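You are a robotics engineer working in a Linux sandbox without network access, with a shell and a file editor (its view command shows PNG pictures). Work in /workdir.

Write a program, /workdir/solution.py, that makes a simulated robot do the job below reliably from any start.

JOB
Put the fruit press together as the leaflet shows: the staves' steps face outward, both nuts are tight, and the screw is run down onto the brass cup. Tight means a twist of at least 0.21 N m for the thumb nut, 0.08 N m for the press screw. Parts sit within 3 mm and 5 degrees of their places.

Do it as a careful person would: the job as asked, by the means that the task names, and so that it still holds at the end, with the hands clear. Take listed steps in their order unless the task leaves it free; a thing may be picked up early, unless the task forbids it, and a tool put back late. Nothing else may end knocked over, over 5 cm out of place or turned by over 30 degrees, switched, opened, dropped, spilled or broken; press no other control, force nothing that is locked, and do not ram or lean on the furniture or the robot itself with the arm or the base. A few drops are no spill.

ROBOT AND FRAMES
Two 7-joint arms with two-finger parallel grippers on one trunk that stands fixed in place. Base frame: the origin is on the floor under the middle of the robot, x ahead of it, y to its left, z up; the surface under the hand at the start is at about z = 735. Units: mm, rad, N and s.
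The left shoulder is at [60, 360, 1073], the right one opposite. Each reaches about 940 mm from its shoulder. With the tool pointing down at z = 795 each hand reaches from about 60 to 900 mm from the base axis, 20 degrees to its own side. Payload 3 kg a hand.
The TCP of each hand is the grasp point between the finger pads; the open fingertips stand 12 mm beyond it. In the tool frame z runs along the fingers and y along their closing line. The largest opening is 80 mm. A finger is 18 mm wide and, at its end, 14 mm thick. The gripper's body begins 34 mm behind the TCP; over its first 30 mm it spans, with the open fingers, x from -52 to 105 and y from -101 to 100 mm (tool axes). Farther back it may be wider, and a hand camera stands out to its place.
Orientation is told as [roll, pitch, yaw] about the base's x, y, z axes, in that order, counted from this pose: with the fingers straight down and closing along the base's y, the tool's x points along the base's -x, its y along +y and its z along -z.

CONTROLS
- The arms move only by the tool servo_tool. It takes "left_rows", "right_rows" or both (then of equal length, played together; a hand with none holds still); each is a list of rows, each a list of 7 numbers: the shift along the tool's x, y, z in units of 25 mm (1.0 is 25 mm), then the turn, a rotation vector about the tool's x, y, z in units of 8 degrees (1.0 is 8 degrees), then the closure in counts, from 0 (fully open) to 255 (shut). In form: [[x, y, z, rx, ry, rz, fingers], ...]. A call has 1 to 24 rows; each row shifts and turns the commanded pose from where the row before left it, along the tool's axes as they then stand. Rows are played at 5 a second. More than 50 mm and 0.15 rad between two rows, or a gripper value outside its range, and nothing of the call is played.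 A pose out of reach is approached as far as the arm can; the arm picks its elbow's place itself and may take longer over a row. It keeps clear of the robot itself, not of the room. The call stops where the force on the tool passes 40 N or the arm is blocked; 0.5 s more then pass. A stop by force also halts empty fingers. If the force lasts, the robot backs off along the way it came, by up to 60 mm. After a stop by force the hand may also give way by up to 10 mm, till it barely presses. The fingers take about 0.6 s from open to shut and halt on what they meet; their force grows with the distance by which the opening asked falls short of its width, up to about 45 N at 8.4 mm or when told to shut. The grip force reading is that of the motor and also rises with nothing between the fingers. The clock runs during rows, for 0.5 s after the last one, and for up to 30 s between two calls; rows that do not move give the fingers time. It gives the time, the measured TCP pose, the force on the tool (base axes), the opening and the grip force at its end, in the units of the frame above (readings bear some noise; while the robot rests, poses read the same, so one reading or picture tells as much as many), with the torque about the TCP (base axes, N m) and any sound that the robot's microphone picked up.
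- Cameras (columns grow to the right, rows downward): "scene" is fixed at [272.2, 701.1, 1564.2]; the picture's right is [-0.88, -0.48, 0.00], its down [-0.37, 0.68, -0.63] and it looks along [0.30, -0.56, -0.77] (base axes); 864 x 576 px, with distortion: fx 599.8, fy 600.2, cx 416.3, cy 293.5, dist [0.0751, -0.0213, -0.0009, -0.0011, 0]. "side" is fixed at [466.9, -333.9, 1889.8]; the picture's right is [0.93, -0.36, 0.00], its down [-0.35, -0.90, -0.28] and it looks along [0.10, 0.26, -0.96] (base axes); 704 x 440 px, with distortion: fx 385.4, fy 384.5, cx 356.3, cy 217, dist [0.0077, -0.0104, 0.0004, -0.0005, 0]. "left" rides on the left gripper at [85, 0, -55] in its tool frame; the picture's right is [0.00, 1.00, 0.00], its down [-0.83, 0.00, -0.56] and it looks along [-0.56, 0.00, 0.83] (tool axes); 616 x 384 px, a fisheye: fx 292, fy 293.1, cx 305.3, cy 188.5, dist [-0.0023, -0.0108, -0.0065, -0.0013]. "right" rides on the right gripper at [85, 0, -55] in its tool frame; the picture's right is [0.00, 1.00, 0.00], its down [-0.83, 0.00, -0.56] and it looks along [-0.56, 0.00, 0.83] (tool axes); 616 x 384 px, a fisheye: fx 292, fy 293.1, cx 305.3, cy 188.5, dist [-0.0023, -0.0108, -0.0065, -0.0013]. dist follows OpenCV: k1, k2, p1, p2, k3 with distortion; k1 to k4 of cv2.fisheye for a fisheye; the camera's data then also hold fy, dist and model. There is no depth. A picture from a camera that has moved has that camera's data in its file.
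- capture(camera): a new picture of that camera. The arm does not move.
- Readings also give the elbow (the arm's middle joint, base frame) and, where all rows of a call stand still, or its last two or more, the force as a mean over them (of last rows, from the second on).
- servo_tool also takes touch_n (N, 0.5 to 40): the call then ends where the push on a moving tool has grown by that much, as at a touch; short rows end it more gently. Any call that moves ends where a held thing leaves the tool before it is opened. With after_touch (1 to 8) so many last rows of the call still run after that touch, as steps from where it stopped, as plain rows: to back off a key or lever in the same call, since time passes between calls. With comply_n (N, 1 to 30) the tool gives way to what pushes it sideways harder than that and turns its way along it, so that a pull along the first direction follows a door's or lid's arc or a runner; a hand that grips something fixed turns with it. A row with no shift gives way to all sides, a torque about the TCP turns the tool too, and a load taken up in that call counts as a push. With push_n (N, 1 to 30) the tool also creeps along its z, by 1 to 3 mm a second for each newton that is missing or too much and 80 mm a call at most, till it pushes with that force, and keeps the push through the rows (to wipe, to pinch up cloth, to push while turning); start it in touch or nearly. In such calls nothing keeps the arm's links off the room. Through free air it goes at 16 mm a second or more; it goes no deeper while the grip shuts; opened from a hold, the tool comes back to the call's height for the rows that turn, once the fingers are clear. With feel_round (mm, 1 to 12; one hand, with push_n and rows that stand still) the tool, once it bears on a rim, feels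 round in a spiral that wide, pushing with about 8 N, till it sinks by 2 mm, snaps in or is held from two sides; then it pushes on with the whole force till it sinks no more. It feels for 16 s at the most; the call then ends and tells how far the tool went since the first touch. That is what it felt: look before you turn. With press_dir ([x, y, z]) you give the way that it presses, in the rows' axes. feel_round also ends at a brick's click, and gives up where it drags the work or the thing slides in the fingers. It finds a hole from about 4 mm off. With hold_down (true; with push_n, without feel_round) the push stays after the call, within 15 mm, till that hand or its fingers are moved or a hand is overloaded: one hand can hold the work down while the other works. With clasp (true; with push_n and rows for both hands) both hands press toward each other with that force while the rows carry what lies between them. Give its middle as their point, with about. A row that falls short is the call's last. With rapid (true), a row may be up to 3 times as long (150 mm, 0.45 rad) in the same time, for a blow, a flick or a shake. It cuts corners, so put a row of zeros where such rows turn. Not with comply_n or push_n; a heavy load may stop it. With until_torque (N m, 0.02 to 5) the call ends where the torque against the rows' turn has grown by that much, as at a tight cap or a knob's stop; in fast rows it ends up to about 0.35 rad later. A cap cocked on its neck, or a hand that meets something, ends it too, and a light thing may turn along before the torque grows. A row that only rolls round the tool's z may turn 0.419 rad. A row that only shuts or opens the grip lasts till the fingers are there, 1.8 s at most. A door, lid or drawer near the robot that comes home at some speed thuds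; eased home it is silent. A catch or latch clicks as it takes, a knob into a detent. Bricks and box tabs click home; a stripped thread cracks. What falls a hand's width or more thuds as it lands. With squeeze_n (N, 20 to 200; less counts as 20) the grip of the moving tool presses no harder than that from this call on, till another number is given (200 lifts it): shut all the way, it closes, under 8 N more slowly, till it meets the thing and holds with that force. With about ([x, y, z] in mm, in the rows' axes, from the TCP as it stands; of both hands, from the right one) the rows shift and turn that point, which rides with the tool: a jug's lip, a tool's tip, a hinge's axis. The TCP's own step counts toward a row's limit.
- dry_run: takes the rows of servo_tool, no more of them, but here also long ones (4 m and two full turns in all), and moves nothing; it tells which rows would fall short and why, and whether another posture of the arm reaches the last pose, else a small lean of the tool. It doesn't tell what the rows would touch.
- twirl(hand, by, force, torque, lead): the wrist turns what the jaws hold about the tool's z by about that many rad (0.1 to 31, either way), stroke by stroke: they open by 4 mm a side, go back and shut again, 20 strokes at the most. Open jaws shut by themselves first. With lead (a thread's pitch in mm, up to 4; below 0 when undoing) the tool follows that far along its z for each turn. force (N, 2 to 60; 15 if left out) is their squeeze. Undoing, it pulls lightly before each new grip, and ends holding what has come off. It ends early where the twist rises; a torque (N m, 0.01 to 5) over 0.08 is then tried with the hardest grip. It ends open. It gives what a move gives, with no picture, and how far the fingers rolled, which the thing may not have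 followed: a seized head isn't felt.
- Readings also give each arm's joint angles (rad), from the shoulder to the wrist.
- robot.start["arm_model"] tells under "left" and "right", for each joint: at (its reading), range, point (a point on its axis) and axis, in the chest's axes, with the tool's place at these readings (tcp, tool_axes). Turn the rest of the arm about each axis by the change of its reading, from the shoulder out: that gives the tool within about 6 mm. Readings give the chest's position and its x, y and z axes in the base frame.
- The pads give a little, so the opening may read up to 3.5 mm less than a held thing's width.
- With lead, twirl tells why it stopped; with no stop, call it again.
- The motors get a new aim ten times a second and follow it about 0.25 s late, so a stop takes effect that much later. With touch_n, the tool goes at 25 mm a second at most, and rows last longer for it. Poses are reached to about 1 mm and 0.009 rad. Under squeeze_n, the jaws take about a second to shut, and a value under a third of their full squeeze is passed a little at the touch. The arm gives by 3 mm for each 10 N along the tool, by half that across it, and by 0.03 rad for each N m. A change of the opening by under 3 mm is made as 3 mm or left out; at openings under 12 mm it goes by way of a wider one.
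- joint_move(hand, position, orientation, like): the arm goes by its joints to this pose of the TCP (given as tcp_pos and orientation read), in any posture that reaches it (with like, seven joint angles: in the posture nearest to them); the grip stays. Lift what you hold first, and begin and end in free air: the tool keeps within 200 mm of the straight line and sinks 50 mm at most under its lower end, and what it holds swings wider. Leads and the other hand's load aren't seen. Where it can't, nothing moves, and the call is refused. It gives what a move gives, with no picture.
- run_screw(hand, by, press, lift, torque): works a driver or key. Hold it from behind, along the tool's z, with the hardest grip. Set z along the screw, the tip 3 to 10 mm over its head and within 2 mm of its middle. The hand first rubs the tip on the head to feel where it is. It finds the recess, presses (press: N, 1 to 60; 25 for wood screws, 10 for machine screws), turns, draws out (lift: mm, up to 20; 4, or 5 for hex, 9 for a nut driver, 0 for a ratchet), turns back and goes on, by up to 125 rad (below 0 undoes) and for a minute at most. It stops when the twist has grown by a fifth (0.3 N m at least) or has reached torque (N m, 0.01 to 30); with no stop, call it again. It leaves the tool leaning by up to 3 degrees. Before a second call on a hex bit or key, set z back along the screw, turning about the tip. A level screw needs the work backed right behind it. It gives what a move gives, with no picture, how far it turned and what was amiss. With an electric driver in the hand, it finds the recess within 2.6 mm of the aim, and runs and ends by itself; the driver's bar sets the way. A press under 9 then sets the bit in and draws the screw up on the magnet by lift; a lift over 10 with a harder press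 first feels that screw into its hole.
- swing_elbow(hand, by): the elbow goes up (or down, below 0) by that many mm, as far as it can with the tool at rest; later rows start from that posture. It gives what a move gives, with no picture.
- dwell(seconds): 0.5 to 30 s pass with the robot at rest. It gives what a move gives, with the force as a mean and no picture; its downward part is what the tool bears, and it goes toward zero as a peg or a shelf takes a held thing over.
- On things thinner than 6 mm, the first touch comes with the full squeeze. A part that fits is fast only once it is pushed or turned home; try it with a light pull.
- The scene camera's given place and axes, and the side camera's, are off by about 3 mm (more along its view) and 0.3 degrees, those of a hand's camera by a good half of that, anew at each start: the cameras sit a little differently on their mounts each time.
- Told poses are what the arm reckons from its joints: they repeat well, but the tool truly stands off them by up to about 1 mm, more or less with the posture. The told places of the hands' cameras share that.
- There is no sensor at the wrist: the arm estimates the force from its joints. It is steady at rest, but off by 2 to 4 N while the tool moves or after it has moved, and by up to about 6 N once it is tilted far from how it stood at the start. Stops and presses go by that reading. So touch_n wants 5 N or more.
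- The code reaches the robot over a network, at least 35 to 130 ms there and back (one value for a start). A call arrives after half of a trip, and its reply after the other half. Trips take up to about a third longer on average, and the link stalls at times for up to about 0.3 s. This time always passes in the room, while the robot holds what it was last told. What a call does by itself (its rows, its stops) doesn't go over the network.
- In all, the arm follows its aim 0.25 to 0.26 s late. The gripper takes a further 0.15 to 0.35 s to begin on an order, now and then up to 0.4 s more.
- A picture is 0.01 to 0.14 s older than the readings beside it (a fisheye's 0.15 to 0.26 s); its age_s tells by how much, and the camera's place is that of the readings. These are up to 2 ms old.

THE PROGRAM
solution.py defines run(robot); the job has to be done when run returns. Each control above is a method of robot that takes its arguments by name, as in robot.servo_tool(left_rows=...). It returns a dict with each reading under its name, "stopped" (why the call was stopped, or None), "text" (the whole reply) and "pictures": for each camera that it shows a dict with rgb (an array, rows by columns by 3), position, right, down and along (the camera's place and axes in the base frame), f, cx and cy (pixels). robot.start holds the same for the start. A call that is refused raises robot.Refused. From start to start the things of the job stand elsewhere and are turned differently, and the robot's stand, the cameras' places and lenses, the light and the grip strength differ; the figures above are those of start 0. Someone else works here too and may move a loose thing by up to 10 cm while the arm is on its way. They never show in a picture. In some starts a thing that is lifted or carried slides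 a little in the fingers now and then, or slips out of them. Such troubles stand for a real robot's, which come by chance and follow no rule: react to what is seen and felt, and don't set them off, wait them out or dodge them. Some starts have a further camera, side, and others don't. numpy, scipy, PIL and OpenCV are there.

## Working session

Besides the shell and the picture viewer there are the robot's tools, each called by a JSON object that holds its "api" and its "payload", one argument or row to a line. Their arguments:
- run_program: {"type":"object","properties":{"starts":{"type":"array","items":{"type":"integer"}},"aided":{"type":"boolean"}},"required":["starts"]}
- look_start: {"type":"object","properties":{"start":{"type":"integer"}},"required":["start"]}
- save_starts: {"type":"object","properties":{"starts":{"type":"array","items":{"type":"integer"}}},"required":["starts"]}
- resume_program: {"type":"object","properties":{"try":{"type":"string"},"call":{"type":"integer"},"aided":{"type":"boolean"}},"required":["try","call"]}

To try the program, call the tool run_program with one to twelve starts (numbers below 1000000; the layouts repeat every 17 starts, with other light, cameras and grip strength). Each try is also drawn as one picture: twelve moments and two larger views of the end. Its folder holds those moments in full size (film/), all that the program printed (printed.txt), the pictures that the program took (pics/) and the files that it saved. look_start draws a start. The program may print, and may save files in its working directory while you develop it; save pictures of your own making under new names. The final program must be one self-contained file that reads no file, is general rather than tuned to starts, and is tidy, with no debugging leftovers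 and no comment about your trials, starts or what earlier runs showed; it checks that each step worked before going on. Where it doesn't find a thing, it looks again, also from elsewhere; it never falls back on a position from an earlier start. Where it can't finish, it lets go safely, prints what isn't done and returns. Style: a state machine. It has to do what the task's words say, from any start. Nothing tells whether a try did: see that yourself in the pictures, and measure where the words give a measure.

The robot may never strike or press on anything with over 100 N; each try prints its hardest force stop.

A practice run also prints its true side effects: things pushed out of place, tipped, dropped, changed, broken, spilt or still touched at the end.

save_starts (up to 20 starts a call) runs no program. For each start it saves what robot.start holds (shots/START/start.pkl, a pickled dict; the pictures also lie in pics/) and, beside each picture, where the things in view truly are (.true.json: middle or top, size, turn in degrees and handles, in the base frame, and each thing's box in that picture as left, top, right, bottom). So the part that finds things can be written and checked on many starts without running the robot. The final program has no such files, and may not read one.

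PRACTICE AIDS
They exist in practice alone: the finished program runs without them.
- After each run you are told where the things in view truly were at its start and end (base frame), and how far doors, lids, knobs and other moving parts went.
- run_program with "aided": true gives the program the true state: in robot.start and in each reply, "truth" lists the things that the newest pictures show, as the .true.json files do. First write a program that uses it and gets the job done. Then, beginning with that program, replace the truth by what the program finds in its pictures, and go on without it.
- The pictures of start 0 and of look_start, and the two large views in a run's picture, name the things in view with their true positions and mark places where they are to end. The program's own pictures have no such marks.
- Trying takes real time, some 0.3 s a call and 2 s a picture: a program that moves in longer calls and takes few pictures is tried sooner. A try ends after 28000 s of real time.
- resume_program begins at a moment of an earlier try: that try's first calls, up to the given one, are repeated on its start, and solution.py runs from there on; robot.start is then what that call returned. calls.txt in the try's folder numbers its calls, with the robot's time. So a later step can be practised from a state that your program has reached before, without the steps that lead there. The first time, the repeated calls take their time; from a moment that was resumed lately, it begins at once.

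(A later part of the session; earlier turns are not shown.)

{"api": "run_program", "payload": {
  "starts": [54,55,56,57,58,59,60,61,62,63,64,65]
}}

```text
start 54: the program ran to its end; ended at 1224 s after 519 calls; force stops 0; side effects: none; picture: runs/030_start54/film.png
truly, at the start (base frame, mm): press base middle [717.0, -7.0, 837.0], turned -91.0 degrees; stave middle [547.0, 250.0, 793.0], turned -92.0 degrees; stave middle [546.0, 198.0, 793.0], turned -92.0 degrees; stave middle [589.0, 249.0, 793.0], turned -92.0 degrees; stave middle [588.0, 197.0, 793.0], turned -92.0 degrees; stave middle [631.0, 247.0, 793.0], turned -92.0 degrees; stave middle [630.0, 195.0, 793.0], turned -92.0 degrees; stave middle [673.0, 246.0, 793.0], turned -92.0 degrees; stave middle [672.0, 194.0, 793.0], turned -92.0 degrees; stave middle [715.0, 245.0, 793.0], turned -92.0 degrees; stave middle [714.0, 193.0, 793.0], turned -92.0 degrees; wide hoop middle [545.0, 419.0, 743.0], turned 89.0 degrees; narrow hoop middle [783.0, 434.0, 743.0], turned -59.0 degrees; pressing plate middle [508.0, -96.0, 771.0], turned 28.0 degrees; thrust cup middle [541.0, -228.0, 743.0], turned 119.0 degrees; press beam middle [682.0, -387.0, 748.0], turned -64.0 degrees
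truly, at the end (base frame, mm): press base middle [716.0, -7.0, 837.0], turned -91.0 degrees; stave middle [710.0, 47.0, 830.0], turned -163.0 degrees; stave middle [770.0, -41.0, 830.0], turned 53.0 degrees; stave middle [680.0, -39.0, 830.0], turned -55.0 degrees; stave middle [742.0, -60.0, 830.0], turned 17.0 degrees; stave middle [681.0, 26.0, 830.0], turned -127.0 degrees; stave middle [744.0, 46.0, 830.0], turned 161.0 degrees; stave middle [782.0, -8.0, 830.0], turned 89.0 degrees; stave middle [708.0, -60.0, 830.0], turned -19.0 degrees; stave middle [772.0, 25.0, 830.0], turned 124.0 degrees; stave middle [670.0, -5.0, 830.0], turned -91.0 degrees; wide hoop middle [726.0, -6.0, 806.0], turned -1.0 degrees; narrow hoop middle [727.0, -7.0, 870.0], turned -1.0 degrees; pressing plate middle [727.0, -7.0, 834.0], turned 67.0 degrees; thrust cup middle [727.0, -8.0, 866.0], turned 137.0 degrees; press beam middle [726.0, -7.0, 920.0], turned -91.0 degrees
The nut is tight: 0.46 N m
The nut is tight: 0.46 N m
The screw is tight: 0.32 N m
The press is put together
time 1223.5 cpu 82

start 55: the program ran to its end; ended at 1179 s after 504 calls; force stops 0; side effects: none; picture: runs/030_start55/film.png
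truly, at the start (base frame, mm): press base middle [622.0, 3.0, 837.0], turned -85.0 degrees; stave middle [556.0, 231.0, 793.0], turned -90.0 degrees; stave middle [556.0, 179.0, 793.0], turned -90.0 degrees; stave middle [598.0, 231.0, 793.0], turned -90.0 degrees; stave middle [598.0, 179.0, 793.0], turned -90.0 degrees; stave middle [640.0, 231.0, 793.0], turned -90.0 degrees; stave middle [640.0, 179.0, 793.0], turned -90.0 degrees; stave middle [682.0, 231.0, 793.0], turned -90.0 degrees; stave middle [682.0, 179.0, 793.0], turned -90.0 degrees; stave middle [724.0, 231.0, 793.0], turned -90.0 degrees; stave middle [724.0, 179.0, 793.0], turned -90.0 degrees; wide hoop middle [591.0, 378.0, 743.0], turned -24.0 degrees; narrow hoop middle [840.0, 366.0, 743.0], turned -2.0 degrees; pressing plate middle [485.0, -214.0, 771.0], turned -146.0 degrees; thrust cup middle [818.0, -89.0, 743.0], turned -96.0 degrees; press beam middle [780.0, -256.0, 748.0], turned -91.0 degrees
truly, at the end (base frame, mm): press base middle [621.0, 3.0, 837.0], turned -85.0 degrees; stave middle [673.0, 40.0, 830.0], turned 131.0 degrees; stave middle [610.0, 55.0, 830.0], turned -157.0 degrees; stave middle [653.0, -47.0, 830.0], turned 22.0 degrees; stave middle [618.0, -50.0, 830.0], turned -13.0 degrees; stave middle [583.0, 33.0, 830.0], turned -121.0 degrees; stave middle [644.0, 58.0, 830.0], turned 167.0 degrees; stave middle [678.0, -25.0, 830.0], turned 59.0 degrees; stave middle [576.0, -1.0, 830.0], turned -85.0 degrees; stave middle [687.0, 9.0, 830.0], turned 95.0 degrees; stave middle [588.0, -32.0, 830.0], turned -49.0 degrees; wide hoop middle [631.0, 4.0, 806.0], turned -176.0 degrees; narrow hoop middle [631.0, 5.0, 870.0], turned 5.0 degrees; pressing plate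 middle [632.0, 3.0, 834.0], turned -91.0 degrees; thrust cup middle [631.0, 3.0, 866.0], turned -112.0 degrees; press beam middle [631.0, 4.0, 920.0], turned -85.0 degrees
The nut is tight: 0.62 N m
The nut is tight: 0.47 N m
The screw is tight: 0.63 N m
The press is put together
time 1179.3 cpu 85

start 56: the program ran to its end; ended at 1196 s after 486 calls; force stops 0; side effects: none; picture: runs/030_start56/film.png
truly, at the start (base frame, mm): press base middle [590.0, -163.0, 837.0], turned -83.0 degrees; stave middle [485.0, 72.0, 793.0], turned -92.0 degrees; stave middle [483.0, 20.0, 793.0], turned -92.0 degrees; stave middle [527.0, 71.0, 793.0], turned -92.0 degrees; stave middle [525.0, 19.0, 793.0], turned -92.0 degrees; stave middle [569.0, 69.0, 793.0], turned -92.0 degrees; stave middle [567.0, 17.0, 793.0], turned -92.0 degrees; stave middle [611.0, 67.0, 793.0], turned -92.0 degrees; stave middle [609.0, 15.0, 793.0], turned -92.0 degrees; stave middle [653.0, 65.0, 793.0], turned -92.0 degrees; stave middle [651.0, 13.0, 793.0], turned -92.0 degrees; wide hoop middle [437.0, 256.0, 743.0], turned -98.0 degrees; narrow hoop middle [622.0, 246.0, 743.0], turned -77.0 degrees; pressing plate middle [367.0, -371.0, 771.0], turned 178.0 degrees; thrust cup middle [494.0, -506.0, 743.0], turned 21.0 degrees; press beam middle [711.0, -485.0, 748.0], turned 87.0 degrees
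truly, at the end (base frame, mm): press base middle [590.0, -163.0, 837.0], turned -83.0 degrees; stave middle [623.0, -213.0, 830.0], turned 25.0 degrees; stave middle [655.0, -155.0, 830.0], turned 98.0 degrees; stave middle [576.0, -112.0, 830.0], turned -155.0 degrees; stave middle [641.0, -124.0, 830.0], turned 133.0 degrees; stave middle [558.0, -200.0, 830.0], turned -47.0 degrees; stave middle [589.0, -217.0, 830.0], turned -11.0 degrees; stave middle [550.0, -135.0, 830.0], turned -119.0 degrees; stave middle [544.0, -169.0, 830.0], turned -84.0 degrees; stave middle [649.0, -189.0, 830.0], turned 61.0 degrees; stave middle [610.0, -108.0, 830.0], turned 169.0 degrees; wide hoop middle [599.0, -163.0, 806.0], turned -173.0 degrees; narrow hoop middle [600.0, -162.0, 870.0], turned -173.0 degrees; pressing plate middle [600.0, -163.0, 834.0], turned -166.0 degrees; thrust cup middle [601.0, -163.0, 866.0], turned 46.0 degrees; press beam middle [600.0, -162.0, 920.0], turned 97.0 degrees
The nut is tight: 0.40 N m
The nut is tight: 0.45 N m
The screw is tight: 0.37 N m
The press is put together
time 1196.2 cpu 85

start 57: the program ran to its end; ended at 1199 s after 511 calls; force stops 0; side effects: none; picture: runs/030_start57/film.png
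truly, at the start (base frame, mm): press base middle [630.0, -98.0, 837.0], turned -92.0 degrees; stave middle [590.0, 175.0, 793.0], turned -97.0 degrees; stave middle [584.0, 123.0, 793.0], turned -97.0 degrees; stave middle [631.0, 170.0, 793.0], turned -97.0 degrees; stave middle [626.0, 118.0, 793.0], turned -97.0 degrees; stave middle [673.0, 165.0, 793.0], turned -97.0 degrees; stave middle [667.0, 114.0, 793.0], turned -97.0 degrees; stave middle [715.0, 160.0, 793.0], turned -97.0 degrees; stave middle [709.0, 109.0, 793.0], turned -97.0 degrees; stave middle [757.0, 156.0, 793.0], turned -97.0 degrees; stave middle [751.0, 104.0, 793.0], turned -97.0 degrees; wide hoop middle [495.0, 312.0, 743.0], turned 86.0 degrees; narrow hoop middle [714.0, 334.0, 743.0], turned 114.0 degrees; pressing plate middle [487.0, -341.0, 771.0], turned 180.0 degrees; thrust cup middle [853.0, -143.0, 743.0], turned -162.0 degrees; press beam middle [833.0, -444.0, 748.0], turned 89.0 degrees
truly, at the end (base frame, mm): press base middle [630.0, -98.0, 837.0], turned -92.0 degrees; stave middle [655.0, -152.0, 830.0], turned 16.0 degrees; stave middle [683.0, -132.0, 830.0], turned 52.0 degrees; stave middle [625.0, -44.0, 830.0], turned -164.0 degrees; stave middle [659.0, -46.0, 830.0], turned 160.0 degrees; stave middle [596.0, -63.0, 830.0], turned -129.0 degrees; stave middle [593.0, -129.0, 830.0], turned -57.0 degrees; stave middle [695.0, -100.0, 830.0], turned 88.0 degrees; stave middle [686.0, -67.0, 830.0], turned 124.0 degrees; stave middle [584.0, -96.0, 830.0], turned -92.0 degrees; stave middle [621.0, -150.0, 830.0], turned -20.0 degrees; wide hoop middle [640.0, -99.0, 806.0], turned -2.0 degrees; narrow hoop middle [640.0, -98.0, 870.0], turned -2.0 degrees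; pressing plate middle [640.0, -97.0, 834.0], turned -102.0 degrees; thrust cup middle [640.0, -98.0, 866.0], turned -64.0 degrees; press beam middle [640.0, -97.0, 920.0], turned 88.0 degrees
The nut is tight: 0.48 N m
The nut is tight: 0.42 N m
The screw is tight: 0.38 N m
The press is put together
time 1199.4 cpu 84

start 58: the program ran to its end; ended at 1201 s after 520 calls; force stops 0; side effects: none; picture: runs/030_start58/film.png
truly, at the start (base frame, mm): press base middle [569.0, 60.0, 837.0], turned -88.0 degrees; stave middle [380.0, 321.0, 793.0], turned -105.0 degrees; stave middle [367.0, 270.0, 793.0], turned -105.0 degrees; stave middle [421.0, 310.0, 793.0], turned -105.0 degrees; stave middle [407.0, 260.0, 793.0], turned -105.0 degrees; stave middle [461.0, 299.0, 793.0], turned -105.0 degrees; stave middle [448.0, 249.0, 793.0], turned -105.0 degrees; stave middle [502.0, 288.0, 793.0], turned -105.0 degrees; stave middle [488.0, 238.0, 793.0], turned -105.0 degrees; stave middle [542.0, 277.0, 793.0], turned -105.0 degrees; stave middle [529.0, 227.0, 793.0], turned -105.0 degrees; wide hoop middle [430.0, 527.0, 743.0], turned -101.0 degrees; narrow hoop middle [719.0, 452.0, 743.0], turned -1.0 degrees; pressing plate middle [434.0, -147.0, 771.0], turned 159.0 degrees; thrust cup middle [581.0, -123.0, 743.0], turned -115.0 degrees; press beam middle [676.0, -212.0, 748.0], turned 81.0 degrees
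truly, at the end (base frame, mm): press base middle [569.0, 60.0, 837.0], turned -89.0 degrees; stave middle [625.0, 28.0, 830.0], turned 55.0 degrees; stave middle [561.0, 113.0, 830.0], turned -161.0 degrees; stave middle [624.0, 94.0, 830.0], turned 127.0 degrees; stave middle [535.0, 26.0, 830.0], turned -53.0 degrees; stave middle [635.0, 61.0, 830.0], turned 92.0 degrees; stave middle [595.0, 113.0, 830.0], turned 163.0 degrees; stave middle [533.0, 91.0, 830.0], turned -125.0 degrees; stave middle [563.0, 7.0, 830.0], turned -17.0 degrees; stave middle [598.0, 8.0, 830.0], turned 19.0 degrees; stave middle [524.0, 59.0, 830.0], turned -89.0 degrees; wide hoop middle [578.0, 60.0, 806.0], turned -179.0 degrees; narrow hoop middle [581.0, 60.0, 870.0], turned 2.0 degrees; pressing plate middle [580.0, 60.0, 834.0], turned 130.0 degrees; thrust cup middle [581.0, 60.0, 866.0], turned -154.0 degrees; press beam middle [579.0, 60.0, 920.0], turned 91.0 degrees
The nut is tight: 0.46 N m
The nut is tight: 0.48 N m
The screw is tight: 0.30 N m
The press is put together
time 1200.7 cpu 78

start 59: the program ran to its end; ended at 1255 s after 496 calls; force stops 0; side effects: none; picture: runs/030_start59/film.png
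truly, at the start (base frame, mm): press base middle [619.0, -151.0, 837.0], turned -91.0 degrees; stave middle [505.0, 77.0, 793.0], turned -92.0 degrees; stave middle [503.0, 25.0, 793.0], turned -92.0 degrees; stave middle [547.0, 75.0, 793.0], turned -92.0 degrees; stave middle [545.0, 23.0, 793.0], turned -92.0 degrees; stave middle [589.0, 74.0, 793.0], turned -92.0 degrees; stave middle [587.0, 22.0, 793.0], turned -92.0 degrees; stave middle [631.0, 72.0, 793.0], turned -92.0 degrees; stave middle [629.0, 20.0, 793.0], turned -92.0 degrees; stave middle [673.0, 71.0, 793.0], turned -92.0 degrees; stave middle [671.0, 19.0, 793.0], turned -92.0 degrees; wide hoop middle [530.0, 236.0, 743.0], turned -49.0 degrees; narrow hoop middle [715.0, 225.0, 743.0], turned -33.0 degrees; pressing plate middle [541.0, -355.0, 771.0], turned 96.0 degrees; thrust cup middle [500.0, -499.0, 743.0], turned 60.0 degrees; press beam middle [724.0, -439.0, 748.0], turned -94.0 degrees
truly, at the end (base frame, mm): press base middle [619.0, -151.0, 837.0], turned -91.0 degrees; stave middle [610.0, -204.0, 830.0], turned -19.0 degrees; stave middle [673.0, -186.0, 830.0], turned 53.0 degrees; stave middle [645.0, -205.0, 830.0], turned 17.0 degrees; stave middle [685.0, -152.0, 830.0], turned 89.0 degrees; stave middle [584.0, -118.0, 830.0], turned -127.0 degrees; stave middle [674.0, -120.0, 830.0], turned 125.0 degrees; stave middle [647.0, -99.0, 830.0], turned 161.0 degrees; stave middle [583.0, -183.0, 830.0], turned -55.0 degrees; stave middle [613.0, -98.0, 830.0], turned -163.0 degrees; stave middle [573.0, -150.0, 830.0], turned -91.0 degrees; wide hoop middle [630.0, -153.0, 806.0], turned 178.0 degrees; narrow hoop middle [630.0, -152.0, 870.0], turned -1.0 degrees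; pressing plate middle [629.0, -151.0, 834.0], turned 74.0 degrees; thrust cup middle [629.0, -152.0, 866.0], turned 78.0 degrees; press beam middle [629.0, -151.0, 920.0], turned -91.0 degrees
REACH: the nut is not where it was
Found the nut again
The nut is tight: 0.47 N m
The nut is tight: 0.52 N m
The screw is tight: 0.37 N m
The press is put together
time 1254.8 cpu 103

start 60: the program ran to its end; ended at 1163 s after 469 calls; force stops 0; side effects: none; picture: runs/030_start60/film.png
truly, at the start (base frame, mm): press base middle [604.0, -22.0, 837.0], turned -91.0 degrees; stave middle [478.0, 274.0, 793.0], turned -102.0 degrees; stave middle [467.0, 223.0, 793.0], turned -102.0 degrees; stave middle [519.0, 265.0, 793.0], turned -102.0 degrees; stave middle [508.0, 214.0, 793.0], turned -102.0 degrees; stave middle [560.0, 256.0, 793.0], turned -102.0 degrees; stave middle [549.0, 205.0, 793.0], turned -102.0 degrees; stave middle [601.0, 247.0, 793.0], turned -102.0 degrees; stave middle [590.0, 196.0, 793.0], turned -102.0 degrees; stave middle [642.0, 238.0, 793.0], turned -102.0 degrees; stave middle [631.0, 187.0, 793.0], turned -102.0 degrees; wide hoop middle [570.0, 476.0, 743.0], turned -96.0 degrees; narrow hoop middle [846.0, 381.0, 743.0], turned -4.0 degrees; pressing plate middle [460.0, -234.0, 771.0], turned 40.0 degrees; thrust cup middle [447.0, -347.0, 743.0], turned -93.0 degrees; press beam middle [783.0, -114.0, 748.0], turned 98.0 degrees
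truly, at the end (base frame, mm): press base middle [604.0, -22.0, 837.0], turned -91.0 degrees; stave middle [569.0, 11.0, 830.0], turned -127.0 degrees; stave middle [596.0, -75.0, 830.0], turned -19.0 degrees; stave middle [658.0, -56.0, 830.0], turned 53.0 degrees; stave middle [568.0, -54.0, 830.0], turned -56.0 degrees; stave middle [597.0, 31.0, 830.0], turned -163.0 degrees; stave middle [632.0, 30.0, 830.0], turned 160.0 degrees; stave middle [669.0, -23.0, 830.0], turned 89.0 degrees; stave middle [558.0, -21.0, 830.0], turned -91.0 degrees; stave middle [630.0, -76.0, 830.0], turned 16.0 degrees; stave middle [660.0, 10.0, 830.0], turned 125.0 degrees; wide hoop middle [613.0, -23.0, 806.0], turned 179.0 degrees; narrow hoop middle [614.0, -22.0, 870.0], turned -1.0 degrees; pressing plate middle [614.0, -23.0, 834.0], turned 89.0 degrees; thrust cup middle [615.0, -23.0, 866.0], turned -94.0 degrees; press beam middle [614.0, -21.0, 920.0], turned -91.0 degrees
The nut is tight: 0.40 N m
The nut is tight: 0.43 N m
The screw is tight: 0.35 N m
The press is put together
time 1163.0 cpu 83

start 61: the program ran to its end; ended at 694 s after 345 calls; force stops 0; side effects: none; picture: runs/030_start61/film.png
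truly, at the start (base frame, mm): press base middle [638.0, 68.0, 837.0], turned -89.0 degrees; stave middle [567.0, 292.0, 793.0], turned -89.0 degrees; stave middle [569.0, 240.0, 793.0], turned -89.0 degrees; stave middle [609.0, 293.0, 793.0], turned -89.0 degrees; stave middle [610.0, 241.0, 793.0], turned -89.0 degrees; stave middle [651.0, 294.0, 793.0], turned -89.0 degrees; stave middle [652.0, 242.0, 793.0], turned -89.0 degrees; stave middle [693.0, 295.0, 793.0], turned -89.0 degrees; stave middle [694.0, 243.0, 793.0], turned -89.0 degrees; stave middle [735.0, 296.0, 793.0], turned -89.0 degrees; stave middle [736.0, 244.0, 793.0], turned -89.0 degrees; wide hoop middle [537.0, 462.0, 743.0], turned 1.0 degrees; narrow hoop middle [783.0, 443.0, 743.0], turned -76.0 degrees; pressing plate middle [605.0, -150.0, 771.0], turned 146.0 degrees; thrust cup middle [821.0, 20.0, 743.0], turned -36.0 degrees; press beam middle [841.0, -220.0, 748.0], turned -4.0 degrees
truly, at the end (base frame, mm): press base middle [638.0, 68.0, 837.0], turned -89.0 degrees; stave middle [693.0, 102.0, 830.0], turned 126.0 degrees; stave middle [631.0, 15.0, 830.0], turned -17.0 degrees; stave middle [694.0, 36.0, 830.0], turned 55.0 degrees; stave middle [592.0, 68.0, 830.0], turned -89.0 degrees; stave middle [666.0, 15.0, 830.0], turned 18.0 degrees; stave middle [665.0, 121.0, 830.0], turned 163.0 degrees; stave middle [603.0, 101.0, 830.0], turned -125.0 degrees; stave middle [603.0, 35.0, 830.0], turned -54.0 degrees; stave middle [704.0, 69.0, 830.0], turned 91.0 degrees; stave middle [630.0, 122.0, 830.0], turned -161.0 degrees; wide hoop middle [649.0, 68.0, 806.0], turned -179.0 degrees; narrow hoop middle [649.0, 68.0, 870.0], turned -179.0 degrees; pressing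 plate middle [648.0, 69.0, 834.0], turned -173.0 degrees; thrust cup middle [821.0, 21.0, 743.0], turned -35.0 degrees; press beam middle [841.0, -220.0, 748.0], turned -4.0 degrees
CARRY: the stave has slipped out of the fingers
Found the stave again
INSERT: the stave did not go in
CARRY: the cup has slipped out of the fingers
EXAMINE: the left arm was stopped on its way
EXAMINE: the left arm was stopped on its way
EXAMINE: the left arm was stopped on its way
The cup is not seen
Not done: cup, beam, nut, screw
time 694.1 cpu 118

start 62: the program ran to its end; ended at 823 s after 386 calls; force stops 0; side effects: none; picture: runs/030_start62/film.png
truly, at the start (base frame, mm): press base middle [516.0, 9.0, 837.0], turned -90.0 degrees; stave middle [406.0, 231.0, 793.0], turned -90.0 degrees; stave middle [406.0, 179.0, 793.0], turned -90.0 degrees; stave middle [448.0, 231.0, 793.0], turned -90.0 degrees; stave middle [448.0, 179.0, 793.0], turned -90.0 degrees; stave middle [490.0, 231.0, 793.0], turned -90.0 degrees; stave middle [490.0, 179.0, 793.0], turned -90.0 degrees; stave middle [532.0, 231.0, 793.0], turned -90.0 degrees; stave middle [532.0, 179.0, 793.0], turned -90.0 degrees; stave middle [574.0, 231.0, 793.0], turned -90.0 degrees; stave middle [574.0, 179.0, 793.0], turned -90.0 degrees; wide hoop middle [438.0, 417.0, 743.0], turned -28.0 degrees; narrow hoop middle [753.0, 315.0, 743.0], turned -120.0 degrees; pressing plate middle [378.0, -210.0, 771.0], turned 169.0 degrees; thrust cup middle [551.0, -192.0, 743.0], turned 103.0 degrees; press beam middle [684.0, -289.0, 748.0], turned 93.0 degrees
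truly, at the end (base frame, mm): press base middle [516.0, 8.0, 837.0], turned -91.0 degrees; stave middle [542.0, -45.0, 830.0], turned 17.0 degrees; stave middle [508.0, -45.0, 830.0], turned -19.0 degrees; stave middle [582.0, 8.0, 830.0], turned 89.0 degrees; stave middle [470.0, 9.0, 830.0], turned -91.0 degrees; stave middle [510.0, 60.0, 830.0], turned -163.0 degrees; stave middle [481.0, -24.0, 830.0], turned -55.0 degrees; stave middle [482.0, 41.0, 830.0], turned -127.0 degrees; stave middle [543.0, 60.0, 830.0], turned 161.0 degrees; stave middle [572.0, -26.0, 830.0], turned 54.0 degrees; stave middle [571.0, 40.0, 830.0], turned 125.0 degrees; wide hoop middle [525.0, 8.0, 806.0], turned 179.0 degrees; narrow hoop middle [526.0, 4.0, 870.0], turned -179.0 degrees; pressing plate middle [527.0, 9.0, 834.0], turned 148.0 degrees; thrust cup middle [527.0, 9.0, 866.0], turned 22.0 degrees; press beam middle [671.0, -255.0, 748.0], turned 97.0 degrees
ALIGN: the beam has slid in the fingers
INSERT: the beam did not go in
ALIGN: the beam has slid in the fingers
ALIGN: the beam has slid in the fingers
INSERT: the beam did not go in
INSERT: the beam did not go in
REACH: the beam is not where it was
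Found the beam again
ALIGN: the beam has slid in the fingers
ALIGN: the beam has slid in the fingers
ALIGN: the beam has slid in the fingers
ALIGN: the beam has slid in the fingers
INSERT: the beam did not go in
Not done: beam, nut, screw
time 823.1 cpu 166

start 63: the program ran to its end; ended at 1313 s after 534 calls; force stops 0; side effects: none; picture: runs/030_start63/film.png
truly, at the start (base frame, mm): press base middle [654.0, -160.0, 837.0], turned 169.0 degrees; stave middle [572.0, 128.0, 793.0], turned -93.0 degrees; stave middle [570.0, 76.0, 793.0], turned -93.0 degrees; stave middle [614.0, 126.0, 793.0], turned -93.0 degrees; stave middle [612.0, 74.0, 793.0], turned -93.0 degrees; stave middle [656.0, 124.0, 793.0], turned -93.0 degrees; stave middle [654.0, 72.0, 793.0], turned -93.0 degrees; stave middle [698.0, 122.0, 793.0], turned -93.0 degrees; stave middle [696.0, 70.0, 793.0], turned -93.0 degrees; stave middle [740.0, 120.0, 793.0], turned -93.0 degrees; stave middle [738.0, 68.0, 793.0], turned -93.0 degrees; wide hoop middle [555.0, 309.0, 743.0], turned 65.0 degrees; narrow hoop middle [889.0, 226.0, 743.0], turned 125.0 degrees; pressing plate middle [552.0, -494.0, 771.0], turned 74.0 degrees; thrust cup middle [470.0, -131.0, 743.0], turned -108.0 degrees; press beam middle [838.0, -214.0, 748.0], turned -84.0 degrees
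truly, at the end (base frame, mm): press base middle [654.0, -160.0, 837.0], turned 169.0 degrees; stave middle [611.0, -207.0, 830.0], turned -47.0 degrees; stave middle [676.0, -220.0, 830.0], turned 25.0 degrees; stave middle [641.0, -224.0, 830.0], turned -11.0 degrees; stave middle [700.0, -197.0, 830.0], turned 61.0 degrees; stave middle [707.0, -163.0, 830.0], turned 97.0 degrees; stave middle [693.0, -132.0, 830.0], turned 133.0 degrees; stave middle [663.0, -117.0, 830.0], turned 169.0 degrees; stave middle [597.0, -177.0, 830.0], turned -83.0 degrees; stave middle [629.0, -119.0, 830.0], turned -155.0 degrees; stave middle [603.0, -142.0, 830.0], turned -119.0 degrees; wide hoop middle [652.0, -169.0, 806.0], turned -101.0 degrees; narrow hoop middle [654.0, -170.0, 870.0], turned 76.0 degrees; pressing plate middle [651.0, -169.0, 834.0], turned 173.0 degrees; thrust cup middle [651.0, -169.0, 866.0], turned 0.0 degrees; press beam middle [652.0, -170.0, 920.0], turned -11.0 degrees
CARRY: the beam has slipped out of the fingers
Found the beam again
The nut is tight: 0.46 N m
The nut is tight: 0.37 N m
The screw is tight: 0.71 N m
The press is put together
time 1312.9 cpu 141

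start 64: the program ran to its end; ended at 1207 s after 461 calls; force stops 0; side effects: none; picture: runs/030_start64/film.png
truly, at the start (base frame, mm): press base middle [494.0, -49.0, 837.0], turned -85.0 degrees; stave middle [425.0, 183.0, 793.0], turned -89.0 degrees; stave middle [427.0, 131.0, 793.0], turned -89.0 degrees; stave middle [467.0, 184.0, 793.0], turned -89.0 degrees; stave middle [469.0, 132.0, 793.0], turned -89.0 degrees; stave middle [509.0, 185.0, 793.0], turned -89.0 degrees; stave middle [511.0, 133.0, 793.0], turned -89.0 degrees; stave middle [551.0, 186.0, 793.0], turned -89.0 degrees; stave middle [553.0, 134.0, 793.0], turned -89.0 degrees; stave middle [593.0, 187.0, 793.0], turned -89.0 degrees; stave middle [595.0, 135.0, 793.0], turned -89.0 degrees; wide hoop middle [459.0, 311.0, 743.0], turned 171.0 degrees; narrow hoop middle [791.0, 335.0, 743.0], turned -44.0 degrees; pressing plate middle [422.0, -270.0, 771.0], turned 177.0 degrees; thrust cup middle [692.0, -238.0, 743.0], turned -116.0 degrees; press beam middle [710.0, -413.0, 748.0], turned -112.0 degrees
truly, at the end (base frame, mm): press base middle [493.0, -49.0, 837.0], turned -86.0 degrees; stave middle [448.0, -52.0, 830.0], turned -86.0 degrees; stave middle [490.0, -102.0, 830.0], turned -14.0 degrees; stave middle [525.0, -100.0, 830.0], turned 22.0 degrees; stave middle [517.0, 6.0, 830.0], turned 166.0 degrees; stave middle [456.0, -19.0, 830.0], turned -122.0 degrees; stave middle [461.0, -84.0, 830.0], turned -51.0 degrees; stave middle [551.0, -77.0, 830.0], turned 58.0 degrees; stave middle [546.0, -12.0, 830.0], turned 130.0 degrees; stave middle [559.0, -44.0, 830.0], turned 94.0 degrees; stave middle [482.0, 3.0, 830.0], turned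 -158.0 degrees; wide hoop middle [504.0, -48.0, 806.0], turned 4.0 degrees; narrow hoop middle [505.0, -49.0, 870.0], turned 4.0 degrees; pressing plate middle [503.0, -49.0, 834.0], turned 161.0 degrees; thrust cup middle [504.0, -49.0, 866.0], turned -67.0 degrees; press beam middle [503.0, -47.0, 920.0], turned -86.0 degrees
REACH: the cup is not where it was
Found the cup again
The nut is tight: 0.51 N m
The nut is tight: 0.45 N m
The screw is tight: 0.33 N m
The press is put together
time 1206.6 cpu 98

start 65: the program ran to its end; ended at 1429 s after 596 calls; force stops 1, the hardest at 40 N; side effects: none; picture: runs/030_start65/film.png
truly, at the start (base frame, mm): press base middle [649.0, -94.0, 837.0], turned -87.0 degrees; stave middle [581.0, 124.0, 793.0], turned -89.0 degrees; stave middle [582.0, 72.0, 793.0], turned -89.0 degrees; stave middle [623.0, 125.0, 793.0], turned -89.0 degrees; stave middle [624.0, 73.0, 793.0], turned -89.0 degrees; stave middle [665.0, 126.0, 793.0], turned -89.0 degrees; stave middle [666.0, 74.0, 793.0], turned -89.0 degrees; stave middle [707.0, 126.0, 793.0], turned -89.0 degrees; stave middle [708.0, 74.0, 793.0], turned -89.0 degrees; stave middle [749.0, 127.0, 793.0], turned -89.0 degrees; stave middle [750.0, 75.0, 793.0], turned -89.0 degrees; wide hoop middle [531.0, 318.0, 743.0], turned 72.0 degrees; narrow hoop middle [770.0, 262.0, 743.0], turned -5.0 degrees; pressing plate middle [516.0, -301.0, 771.0], turned -2.0 degrees; thrust cup middle [471.0, -86.0, 743.0], turned -43.0 degrees; press beam middle [794.0, -369.0, 748.0], turned -105.0 degrees
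truly, at the end (base frame, mm): press base middle [648.0, -95.0, 837.0], turned -87.0 degrees; stave middle [714.0, -91.0, 830.0], turned 93.0 degrees; stave middle [704.0, -125.0, 830.0], turned 57.0 degrees; stave middle [638.0, -42.0, 830.0], turned -159.0 degrees; stave middle [614.0, -129.0, 830.0], turned -51.0 degrees; stave middle [611.0, -64.0, 830.0], turned -123.0 degrees; stave middle [643.0, -148.0, 830.0], turned -15.0 degrees; stave middle [678.0, -146.0, 830.0], turned 21.0 degrees; stave middle [701.0, -59.0, 830.0], turned 129.0 degrees; stave middle [602.0, -97.0, 830.0], turned -87.0 degrees; stave middle [673.0, -40.0, 830.0], turned 165.0 degrees; wide hoop middle [658.0, -94.0, 806.0], turned 3.0 degrees; narrow hoop middle [659.0, -94.0, 870.0], turned 3.0 degrees; pressing plate middle [659.0, -92.0, 834.0], turned 1.0 degrees; thrust cup middle [659.0, -92.0, 866.0], turned -21.0 degrees; press beam middle [658.0, -94.0, 920.0], turned -87.0 degrees
CARRY: the stave has slipped out of the fingers
Found the stave again
REACH: the plate is not where it was
Found the plate again
The nut is tight: 0.28 N m
The nut is tight: 0.28 N m
The screw is tight: 0.93 N m
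The press is put together
time 1428.9 cpu 196
```

```bash
cd /workdir; awk '/===== cup/{f=1} f' runs/030_start61/log.txt | cut -c1-260 | head -80
```

```text
===== cup left grip [-3.4 0.0 21.9 0.0 0.0 15.0] () seat [0 0 60 0 0 -10]
REACH after #281 cpu 80
  #282 t558 l 24  [761.2 36.0 915.0 -158.2 -0.3 9.8] F[-0.9 0.1 0.9] Tz -0.1 w 51.0  
  #283 t561 l 14  [823.9 17.9 801.3 -220.0 -0.1 14.8] F[1.6 0.5 1.0] Tz -0.01 w 51.0  
    @284 cup m0.76 [-0.5 0.2 0.0 0.0 0.0 0.0] -> [821.3 19.5 735.0 140.0]
GRASP after #285 cpu 80
  #286 t564 l 11 touch_n=8 [823.8 18.0 756.2 -219.9 -0.1 14.8] F[0.8 0.4 0.3] Tz 0.05 w 51.0  
    @287 cup m0.52 [0.2 0.0 0.0 0.0 0.0 0.0] -> [821.1 19.6 735.0 140.0]
  #288 t566 l 1  [824.3 17.6 756.1 -220.0 0.0 15.2] F[0.9 0.8 -0.5] Tz -0.09 w 35.5  
CARRY after #288 cpu 80
  #289 t567 l 4  [824.2 18.4 780.2 -220.0 0.1 15.2] F[-0.8 1.0 0.7] Tz 0.05 w 0.0  stopped in row 4 (left hand): the held thing left the tool
  !!! the cup has slipped out of the fingers
RECOVER after #289 cpu 80
  #290 t569 l 1  [824.2 18.3 780.2 -220.0 -0.0 15.2] F[-0.8 1.0 0.7] Tz 0.05 w 51.8  
  #291 t571 l 5  [824.4 18.5 825.0 -220.0 -0.0 15.2] F[2.1 0.0 -0.3] Tz 0.0 w 51.8  
SEARCH after #291 cpu 80
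  #293 t576 l 24  [749.7 51.6 975.0 -65.9 0.3 11.2] F[0.5 0.9 -1.3] Tz 0.0 w 79.8  
  #294 t578 l 8  [729.6 61.0 1014.6 -24.0 0.3 10.0] F[0.8 -0.9 -1.3] Tz 0.14 w 79.8  
  #296 t581 l 11  [734.3 21.4 1015.6 36.1 -0.1 10.1] F[-0.5 1.3 -0.6] Tz 0.07 w 79.8  
  #298 t584 l 19  [747.0 54.2 1014.5 -24.0 -0.4 9.8] F[-1.0 -1.3 -0.5] Tz -0.2 w 79.8  left hand out of reach, approached as far as the arm can: row 9 (row 9: the arm is stretched; short by 3.0 mm and 0.07 rad)
  #299 t587 l 11  [762.8 84.2 1015.2 -84.4 0.2 10.3] F[-0.3 0.0 0.0] Tz -0.01 w 79.8  
    @300 cup m0.20 [0.0 0.0 0.0 0.0 -0.0 0.0] -> [821.6 20.5 758.3 139.9]
    @292 HUNT4 cup r0.74 [821 21 743]  lean 2 [0.0 -0.0 1.0] [0.74 0.55]
EXAMINE after #300 cpu 89
  #301 t599 l 17  [805.3 36.4 869.9 -153.1 -0.0 2.3] F[0.5 -2.0 -0.4] Tz 0.15 w 79.8  left hand out of reach, approached as far as the arm can: row 11 (row 11: the arm is stretched; short by 17.0 mm and 0.122 rad)
  #302 t600 l 5  [804.9 36.2 867.9 -153.9 0.0 2.1] F[-1.1 0.4 -0.9] Tz 0.03 w 79.8  left hand out of reach, approached as far as the arm can: row 1 (row 1: the arm is stretched; short by 21.0 mm and 0.105 rad)
  !!! the left arm was stopped on its way
RECOVER after #302 cpu 89
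  #303 t601 l 1  [805.0 36.3 867.9 -153.9 0.0 2.1] F[-1.1 0.3 -0.9] Tz 0.04 w 51.8  
  #304 t602 l 5  [803.9 36.6 912.5 -153.9 0.0 2.1] F[0.6 -1.7 -0.6] Tz 0.02 w 51.8  
SEARCH after #304 cpu 89
  #305 t608 l 24  [402.0 560.6 1128.8 -0.1 -0.2 -0.1] F[1.2 -0.5 -0.3] Tz -0.13 w 51.8  
  #306 t611 l 13  [625.5 429.9 1109.5 -15.2 -0.1 10.0] F[-0.1 -0.2 0.7] Tz -0.09 w 51.8  
  #309 t613 l 7  [405.0 429.1 1130.1 -14.7 0.1 15.0] F[-0.5 1.4 -0.8] Tz -0.09 w 51.8  
  #312 t616 l 9  [404.7 150.7 1130.4 -15.1 0.1 15.0] F[0.3 0.6 -0.2] Tz 0.03 w 51.8  
  #315 t618 l 7  [624.6 150.4 1109.7 -15.1 -0.1 10.3] F[0.9 -0.3 -1.7] Tz -0.04 w 51.8  
    @307 HUNT8 cup r0.80 [820 21 744]  lean 1 [0.0 -0.0 1.0] [0.80 0.69]
EXAMINE after #317 cpu 105
  #318 t636 r 8  [399.3 -559.4 1130.1 -0.2 -0.1 0.2] F[1.6 0.9 -1.1] Tz 0.05 w 28.0  
  #319 t640 l 24  [802.8 35.1 871.3 -158.8 0.3 1.2] F[1.8 -0.2 1.2] Tz 0.03 w 79.8  left hand out of reach, approached as far as the arm can: row 22 (row 22: the arm is stretched; short by 10.0 mm and 0.052 rad)
  #320 t641 l 5  [802.3 33.9 868.1 -159.3 0.2 1.2] F[1.5 -0.7 -1.0] Tz 0.0 w 79.8  left hand out of reach, approached as far as the arm can: row 1 (row 1: the arm is stretched; short by 21.0 mm and 0.07 rad)
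  !!! the left arm was stopped on its way
RECOVER after #320 cpu 105
  #321 t642 l 1  [802.2 34.0 868.2 -159.3 0.2 1.2] F[1.5 -0.8 -1.0] Tz -0.01 w 51.8  
  #322 t644 l 5  [800.8 34.5 912.7 -159.3 0.2 1.1] F[1.4 1.0 0.9] Tz -0.06 w 51.8  
SEARCH after #322 cpu 105
  #323 t650 l 24  [402.6 560.8 1130.6 -0.1 0.2 -0.2] F[-0.6 -2.3 0.5] Tz -0.03 w 51.8  
  #324 t650 l 1  [402.8 560.5 1130.5 -0.2 0.3 -0.2] F[-0.6 -2.4 0.7] Tz -0.03 w 51.8  
  #325 t654 l 13  [590.3 429.9 1110.2 30.0 -0.2 10.1] F[0.0 0.1 0.2] Tz -0.04 w 51.8  
  #328 t656 l 7  [370.0 430.2 1130.0 30.0 0.3 15.1] F[-0.3 -0.3 0.3] Tz -0.1 w 51.8  
  #331 t658 l 9  [369.9 149.7 1130.7 30.0 -0.0 15.0] F[1.7 0.1 -0.6] Tz -0.11 w 51.8  
  #334 t660 l 7  [590.5 150.7 1110.7 29.7 -0.4 10.0] F[3.3 -0.2 0.7] Tz 0.02 w 51.8  
    @326 HUNT8 cup r0.73 [821 21 743]  lean 1 [0.0 0.0 1.0] [0.73 0.63]
EXAMINE after #336 cpu 118
  #337 t675 r 8  [400.1 -560.7 1130.5 0.3 -0.1 0.1] F[1.8 0.9 -2.0] Tz 0.12 w 28.0  
  #338 t680 l 24  [780.2 45.3 916.2 -137.8 -0.3 1.9] F[0.5 -0.4 -1.0] Tz 0.01 w 79.8 q3 45 
  #339 t682 l 11  [799.4 34.2 874.8 -156.2 -0.3 0.9] F[-2.3 1.0 0.6] Tz -0.04 w 79.8 q3 43 left hand out of reach, approached as far as the arm can: row 5 (row 5: the arm is stretched; short by 19.0 mm and 0.105 rad)
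  #340 t684 l 5  [799.4 33.3 866.9 -158.1 -0.2 0.9] F[-1.4 -0.4 1.1] Tz 0.03 w 79.8  left hand out of reach, approached as far as the arm can: row 1 (row 1: the arm is stretched; short by 18.0 mm and 0.07 rad)
  !!! the left arm was stopped on its way
RECOVER after #340 cpu 118
  #341 t685 l 1  [799.5 33.4 866.8 -158.1 -0.3 0.9] F[-1.3 -0.4 1.1] Tz 0.03 w 51.8  
  #342 t686 l 5  [797.9 33.5 911.8 -158.1 -0.2 0.9] F[-0.1 -1.8 -1.6] Tz -0.05 w 51.8  
SEARCH after #342 cpu 118
SET_DOWN after #342 cpu 118
GIVE_UP after #342 cpu 118
  #343 t687 l 1  [798.0 33.5 911.8 -158.1 -0.3 0.9] F[0.3 -1.4 -1.8] Tz 0.02 w 51.8  
  #344 t688 l 5  [797.2 34.0 927.8 -158.1 -0.2 0.9] F[0.8 1.0 -0.2] Tz -0.02 w 51.8  left hand out of reach, approached as far as the arm can: row 3 (row 3: the arm is stretched; short by 29.0 mm and 0.0 rad)
  #345 t694 l 24  [401.5 562.7 1130.7 -0.1 0.1 -0.0] F[-0.8 -0.9 0.5] Tz -0.06 w 51.8  
```

```bash
cd /workdir; awk '/===== narrow/{f=1} f' runs/030_start62/log.txt | cut -c1-200 | head -24;  awk '/===== beam/{f=1} f' runs/030_start62/log.txt | cut -c1-200 | head -75
```

```text
===== narrow hoop left grip [75.1 0.0 15.4 0.0 0.0 10.0] () seat [0 0 127 -0 -0 -90]
REACH after #216 cpu 66
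  #217 t436 l 22  [715.6 249.4 796.5 -120.0 0.3 10.2] F[-0.9 -1.5 1.0] Tz -0.1 w 25.9  
    @218 narrow hoop m0.43 [-0.0 1.0 0.0 0.0 0.0 -1.4] -> [753.4 313.8 735.0 -121.4]
GRASP after #219 cpu 66
  #220 t439 l 12 touch_n=8 [713.8 249.4 750.5 -121.5 -0.1 9.7] F[1.1 -2.0 2.9] Tz 0.1 w 25.9  
    @221 narrow hoop m0.42 [-0.3 0.5 0.0 0.0 0.0 0.2] -> [754.1 313.8 735.0 -121.2]
  #222 t441 l 1  [713.8 249.6 750.5 -121.4 -0.1 9.7] F[0.8 -1.2 3.5] Tz 0.1 w 9.8  
CARRY after #222 cpu 66
  #223 t442 l 4  [713.8 249.5 774.3 -121.4 -0.1 9.8] F[0.3 -1.2 -0.4] Tz -0.15 w 9.8  
  #224 t448 l 24  [450.1 9.4 918.7 -180.4 0.1 9.9] F[0.2 -0.9 0.5] Tz -0.06 w 9.8  
ALIGN after #224 cpu 66
  #226 t449 l 2  [458.1 1.3 920.6 -180.4 0.0 9.9] F[-1.1 -0.1 -0.4] Tz -0.12 w 9.8  
    @227 narrow hoop(held) m0.80 [0.9 -0.2 -0.4 -0.4 -4.1 -0.2] -> [0.9 -0.2 -0.4 -0.4 -4.1 -0.2]
    @227 base m0.71 [0.4 0.3 -0.2 0.0 0.0 -0.0] -> [526.1 8.8 735.5 -90.5]
INSERT after #227 cpu 66
  #228 t451 l 9 touch_n=10 [451.0 9.2 898.5 -180.8 -0.5 14.0] F[0.3 -0.5 0.3] Tz -0.03 w 9.8  
  #229 t454 l 11 touch_n=6 [450.1 9.5 877.2 -180.7 -0.1 14.6] F[-1.0 -0.2 2.6] Tz 0.04 w 9.8  stopped in row 11 (left hand): TOUCH
RELEASE after #229 cpu 66
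  #230 t455 l 1  [450.1 9.5 877.2 -180.7 -0.1 14.6] F[-1.1 -0.4 2.6] Tz 0.04 w 25.9  
  #231 t457 l 5  [449.7 9.7 922.3 -180.7 -0.1 14.6] F[-0.1 0.8 0.1] Tz 0.05 w 25.9  
    @232 narrow hoop m0.70 [0.2 -0.1 0.7 0.3 -0.7 -0.2] -> [525.9 8.9 863.8 179.2]
CHOOSE after #232 cpu 66
===== plate left grip [0.0 0.0 65.0 0.0 0.0 0.0] () seat [0 0 63 0 0 -40]
===== beam right grip [-52.1 0.0 19.4 0.0 0.0 -20.0] () seat [0 0 172 0 0 180]
REACH after #269 cpu 73
  #270 t530 r 18  [686.3 -341.5 827.9 93.0 0.2 -19.9] F[0.3 -0.6 0.9] Tz 0.22 w 46.2  
    @271 beam m0.84 [0.9 -0.1 0.0 0.0 0.0 -0.1] -> [684.0 -288.5 735.0 93.0]
GRASP after #272 cpu 73
  #273 t534 r 17 touch_n=8 [687.1 -339.9 754.1 93.1 -0.1 -20.3] F[-0.6 -0.2 1.3] Tz 0.24 w 46.2  
    @274 beam m0.71 [-0.1 -0.1 0.0 0.0 0.0 -0.0] -> [684.2 -288.5 735.0 93.0]
  #275 t536 r 1  [687.0 -340.0 754.1 93.2 -0.1 -20.4] F[-0.7 0.0 1.4] Tz 0.29 w 29.7  
CARRY after #275 cpu 73
  #276 t538 r 4  [686.6 -340.2 777.7 93.0 -0.1 -20.4] F[0.7 -1.0 -4.4] Tz 0.18 w 30.1  
  #277 t542 r 19  [526.1 -42.7 982.4 89.5 0.1 -20.0] F[1.2 0.0 -2.7] Tz 0.18 w 29.7 q3 41 
ALIGN after #277 cpu 73
  #279 t543 r 2  [518.0 -50.5 979.9 89.5 0.1 -20.2] F[2.9 -0.4 -2.4] Tz 0.32 w 29.7 q3 41 
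    @280 beam(held) m0.11 [0.0 0.0 0.0 0.0 0.0 0.0] -> [0.0 0.0 0.0 0.0 0.0 0.0]
    @280 beam(held) m0.34 [-7.0 0.3 -1.6 0.5 11.3 1.0] -> [-7.0 0.3 -1.6 0.5 11.3 1.0]
    @280 base m0.72 [0.3 -0.3 -0.3 0.0 0.0 0.0] -> [525.7 8.5 734.9 -90.5]
  !!! the beam has slid in the fingers
RECOVER after #280 cpu 80
CARRY after #280 cpu 80
  #281 t551 r 4  [518.3 -50.1 1004.0 89.5 0.1 -20.0] F[1.8 0.5 -4.8] Tz 0.25 w 29.7 q3 41 
  #282 t552 r 4  [525.4 -48.6 976.5 90.3 -0.0 -30.8] F[0.0 -0.3 -1.9] Tz 0.21 w 29.7 q3 41 
ALIGN after #282 cpu 80
  #284 t553 r 2  [518.1 -55.8 972.9 90.2 0.1 -31.6] F[1.4 2.9 0.1] Tz 0.2 w 29.7 q3 42 
    @285 beam(held) m0.30 [2.8 -0.1 2.4 -0.0 1.8 -0.6] -> [-3.8 0.2 0.2 0.4 13.1 0.4]
    @285 beam(held) m0.33 [3.7 0.1 -9.9 -0.0 0.3 0.3] -> [-2.4 0.4 -10.3 0.4 13.4 0.7]
    @285 base m0.57 [-0.4 0.0 0.5 0.0 0.0 0.1] -> [525.7 8.9 735.4 -90.4]
INSERT after #285 cpu 84
  #286 t560 r 7 touch_n=10 [525.2 -48.5 963.6 90.4 -0.1 -33.0] F[0.4 0.7 -2.3] Tz 0.26 w 29.7 q3 42 stopped in row 7 (right hand): TOUCH
  #287 t561 r 3 touch_n=10 [526.5 -48.8 963.1 90.5 0.4 -33.2] F[-0.4 -3.7 2.0] Tz 0.7 w 29.7 q3 42 
  #288 t562 r 17 touch_n=6 [527.3 -48.0 964.0 90.3 0.4 -33.0] F[1.0 0.3 -0.9] Tz 0.27 w 29.7 q3 41 stopped in row 3 (right hand): TOUCH
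  !!! the beam did not go in
RECOVER after #288 cpu 84
CARRY after #288 cpu 84
  #289 t563 r 4  [526.6 -48.0 987.2 90.2 0.5 -32.8] F[0.2 1.1 -3.7] Tz 0.07 w 29.7 q3 41 
  #290 t565 r 3  [525.6 -46.5 981.0 90.2 -0.2 -33.3] F[1.5 0.7 -2.3] Tz 0.4 w 29.7 q3 42 
ALIGN after #290 cpu 84
  #292 t566 r 2  [517.9 -52.6 976.2 90.1 -0.1 -33.5] F[1.2 1.8 -1.9] Tz 0.36 w 29.7 q3 42 
    @293 beam(held) m0.17 [-0.0 -0.0 0.0 -0.0 -0.0 -0.0] -> [-3.8 0.2 0.2 0.4 13.1 0.4]
    @293 beam(held) m0.38 [7.9 -0.2 -6.6 -0.3 4.4 -0.9] -> [2.5 0.1 -8.0 -0.1 17.5 -0.5]
    @293 base m0.60 [0.6 0.4 -0.1 0.0 0.0 -0.2] -> [526.1 8.2 735.3 -90.6]
  !!! the beam has slid in the fingers
RECOVER after #293 cpu 89
CARRY after #293 cpu 89
  #294 t572 r 4  [517.7 -53.4 1000.7 90.1 0.0 -33.1] F[-0.5 0.1 -4.1] Tz 0.1 w 30.1 q3 41 
  #295 t573 r 3  [526.2 -39.0 977.0 88.7 0.5 -37.1] F[0.9 -2.8 -1.8] Tz 0.47 w 29.7 q3 42 
ALIGN after #295 cpu 89
  #297 t574 r 2  [518.1 -42.4 973.0 88.7 0.3 -38.0] F[1.6 2.6 0.4] Tz 0.31 w 29.7 q3 42 
    @298 beam(held) m0.28 [3.0 -0.0 0.3 0.0 -0.2 -0.3] -> [5.4 -0.0 -8.5 -0.1 17.3 -0.7]
    @298 beam(held) m0.43 [1.5 -0.3 -6.4 -0.3 -4.4 -0.9] -> [4.9 -0.3 -15.1 -0.6 13.0 -1.6]
    @298 base m0.63 [-0.8 -0.4 -0.1 0.0 0.0 0.2] -> [525.7 9.0 735.1 -90.4]
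  !!! the beam has slid in the fingers
RECOVER after #298 cpu 93
CARRY after #298 cpu 93
  #299 t580 r 4  [517.6 -43.2 996.4 89.2 0.4 -37.4] F[-0.7 0.2 -3.2] Tz 0.17 w 29.7 q3 42 
  #300 t583 r 13  [685.7 -328.3 831.5 91.2 -0.1 -33.4] F[0.7 -0.9 -2.5] Tz 0.19 w 29.7  
ALIGN after #300 cpu 93
  #302 t584 r 2  [677.8 -334.9 828.1 90.9 -0.0 -33.1] F[1.4 1.5 -1.5] Tz 0.09 w 29.7  
    @303 beam(held) m0.22 [0.0 0.0 0.0 0.0 0.0 0.0] -> [4.9 -0.3 -15.1 -0.6 13.0 -1.6]
    @303 beam(held) m0.36 [4.0 0.2 -3.9 1.1 6.0 0.3] -> [7.9 -0.2 -19.7 0.7 18.9 -1.4]
INSERT after #303 cpu 98
  #304 t591 r 11 touch_n=10 [686.1 -322.4 800.1 91.7 1.4 -39.1] F[1.0 0.4 -1.8] Tz 0.46 w 29.7  
  #305 t595 r 23 touch_n=6 [686.0 -322.2 758.9 91.8 1.2 -38.6] F[-0.7 0.3 0.6] Tz 0.48 w 29.7  stopped in row 17 (right hand): TOUCH
  #306 t596 r 9 touch_n=6 [685.9 -322.2 758.9 91.5 1.3 -38.8] F[-1.3 -0.4 1.8] Tz 0.08 w 29.7  stopped in row 4 (right hand): TOUCH
  #307 t614 r 2 push_n=8 feel_round=3 [687.4 -319.9 755.7 93.6 1.2 -38.1] F[-2.5 4.5 10.0] Tz 0.14 w 30.1  the right tool went since the first touch: [1.4, 2.5, -3.4]
  !!! the beam did not go in
RECOVER after #307 cpu 98
CARRY after #307 cpu 98
  #308 t615 r 4  [687.6 -320.7 777.8 92.7 1.7 -39.0] F[-0.3 -0.7 -3.6] Tz 0.11 w 29.7  
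  #309 t617 r 6  [686.1 -322.7 832.1 91.7 1.1 -39.1] F[-0.4 -1.9 -2.2] Tz 0.19 w 29.7  
ALIGN after #309 cpu 98
  #311 t618 r 2  [678.4 -328.2 826.5 91.8 1.1 -39.2] F[0.9 0.0 -1.0] Tz 0.25 w 30.1  
    @312 beam(held) m0.27 [-0.7 -0.1 0.7 0.4 -1.7 -0.4] -> [7.5 -0.3 -18.8 1.0 17.2 -1.9]
    @312 beam(held) m0.38 [8.7 0.1 0.7 -0.3 15.8 0.7] -> [16.0 -0.5 -20.7 1.0 33.0 -1.1]
INSERT after #312 cpu 101
  #313 t624 r 9 touch_n=10 [684.8 -314.3 811.1 91.9 1.6 -52.8] F[0.9 0.7 -2.5] Tz 0.48 w 29.7  
```

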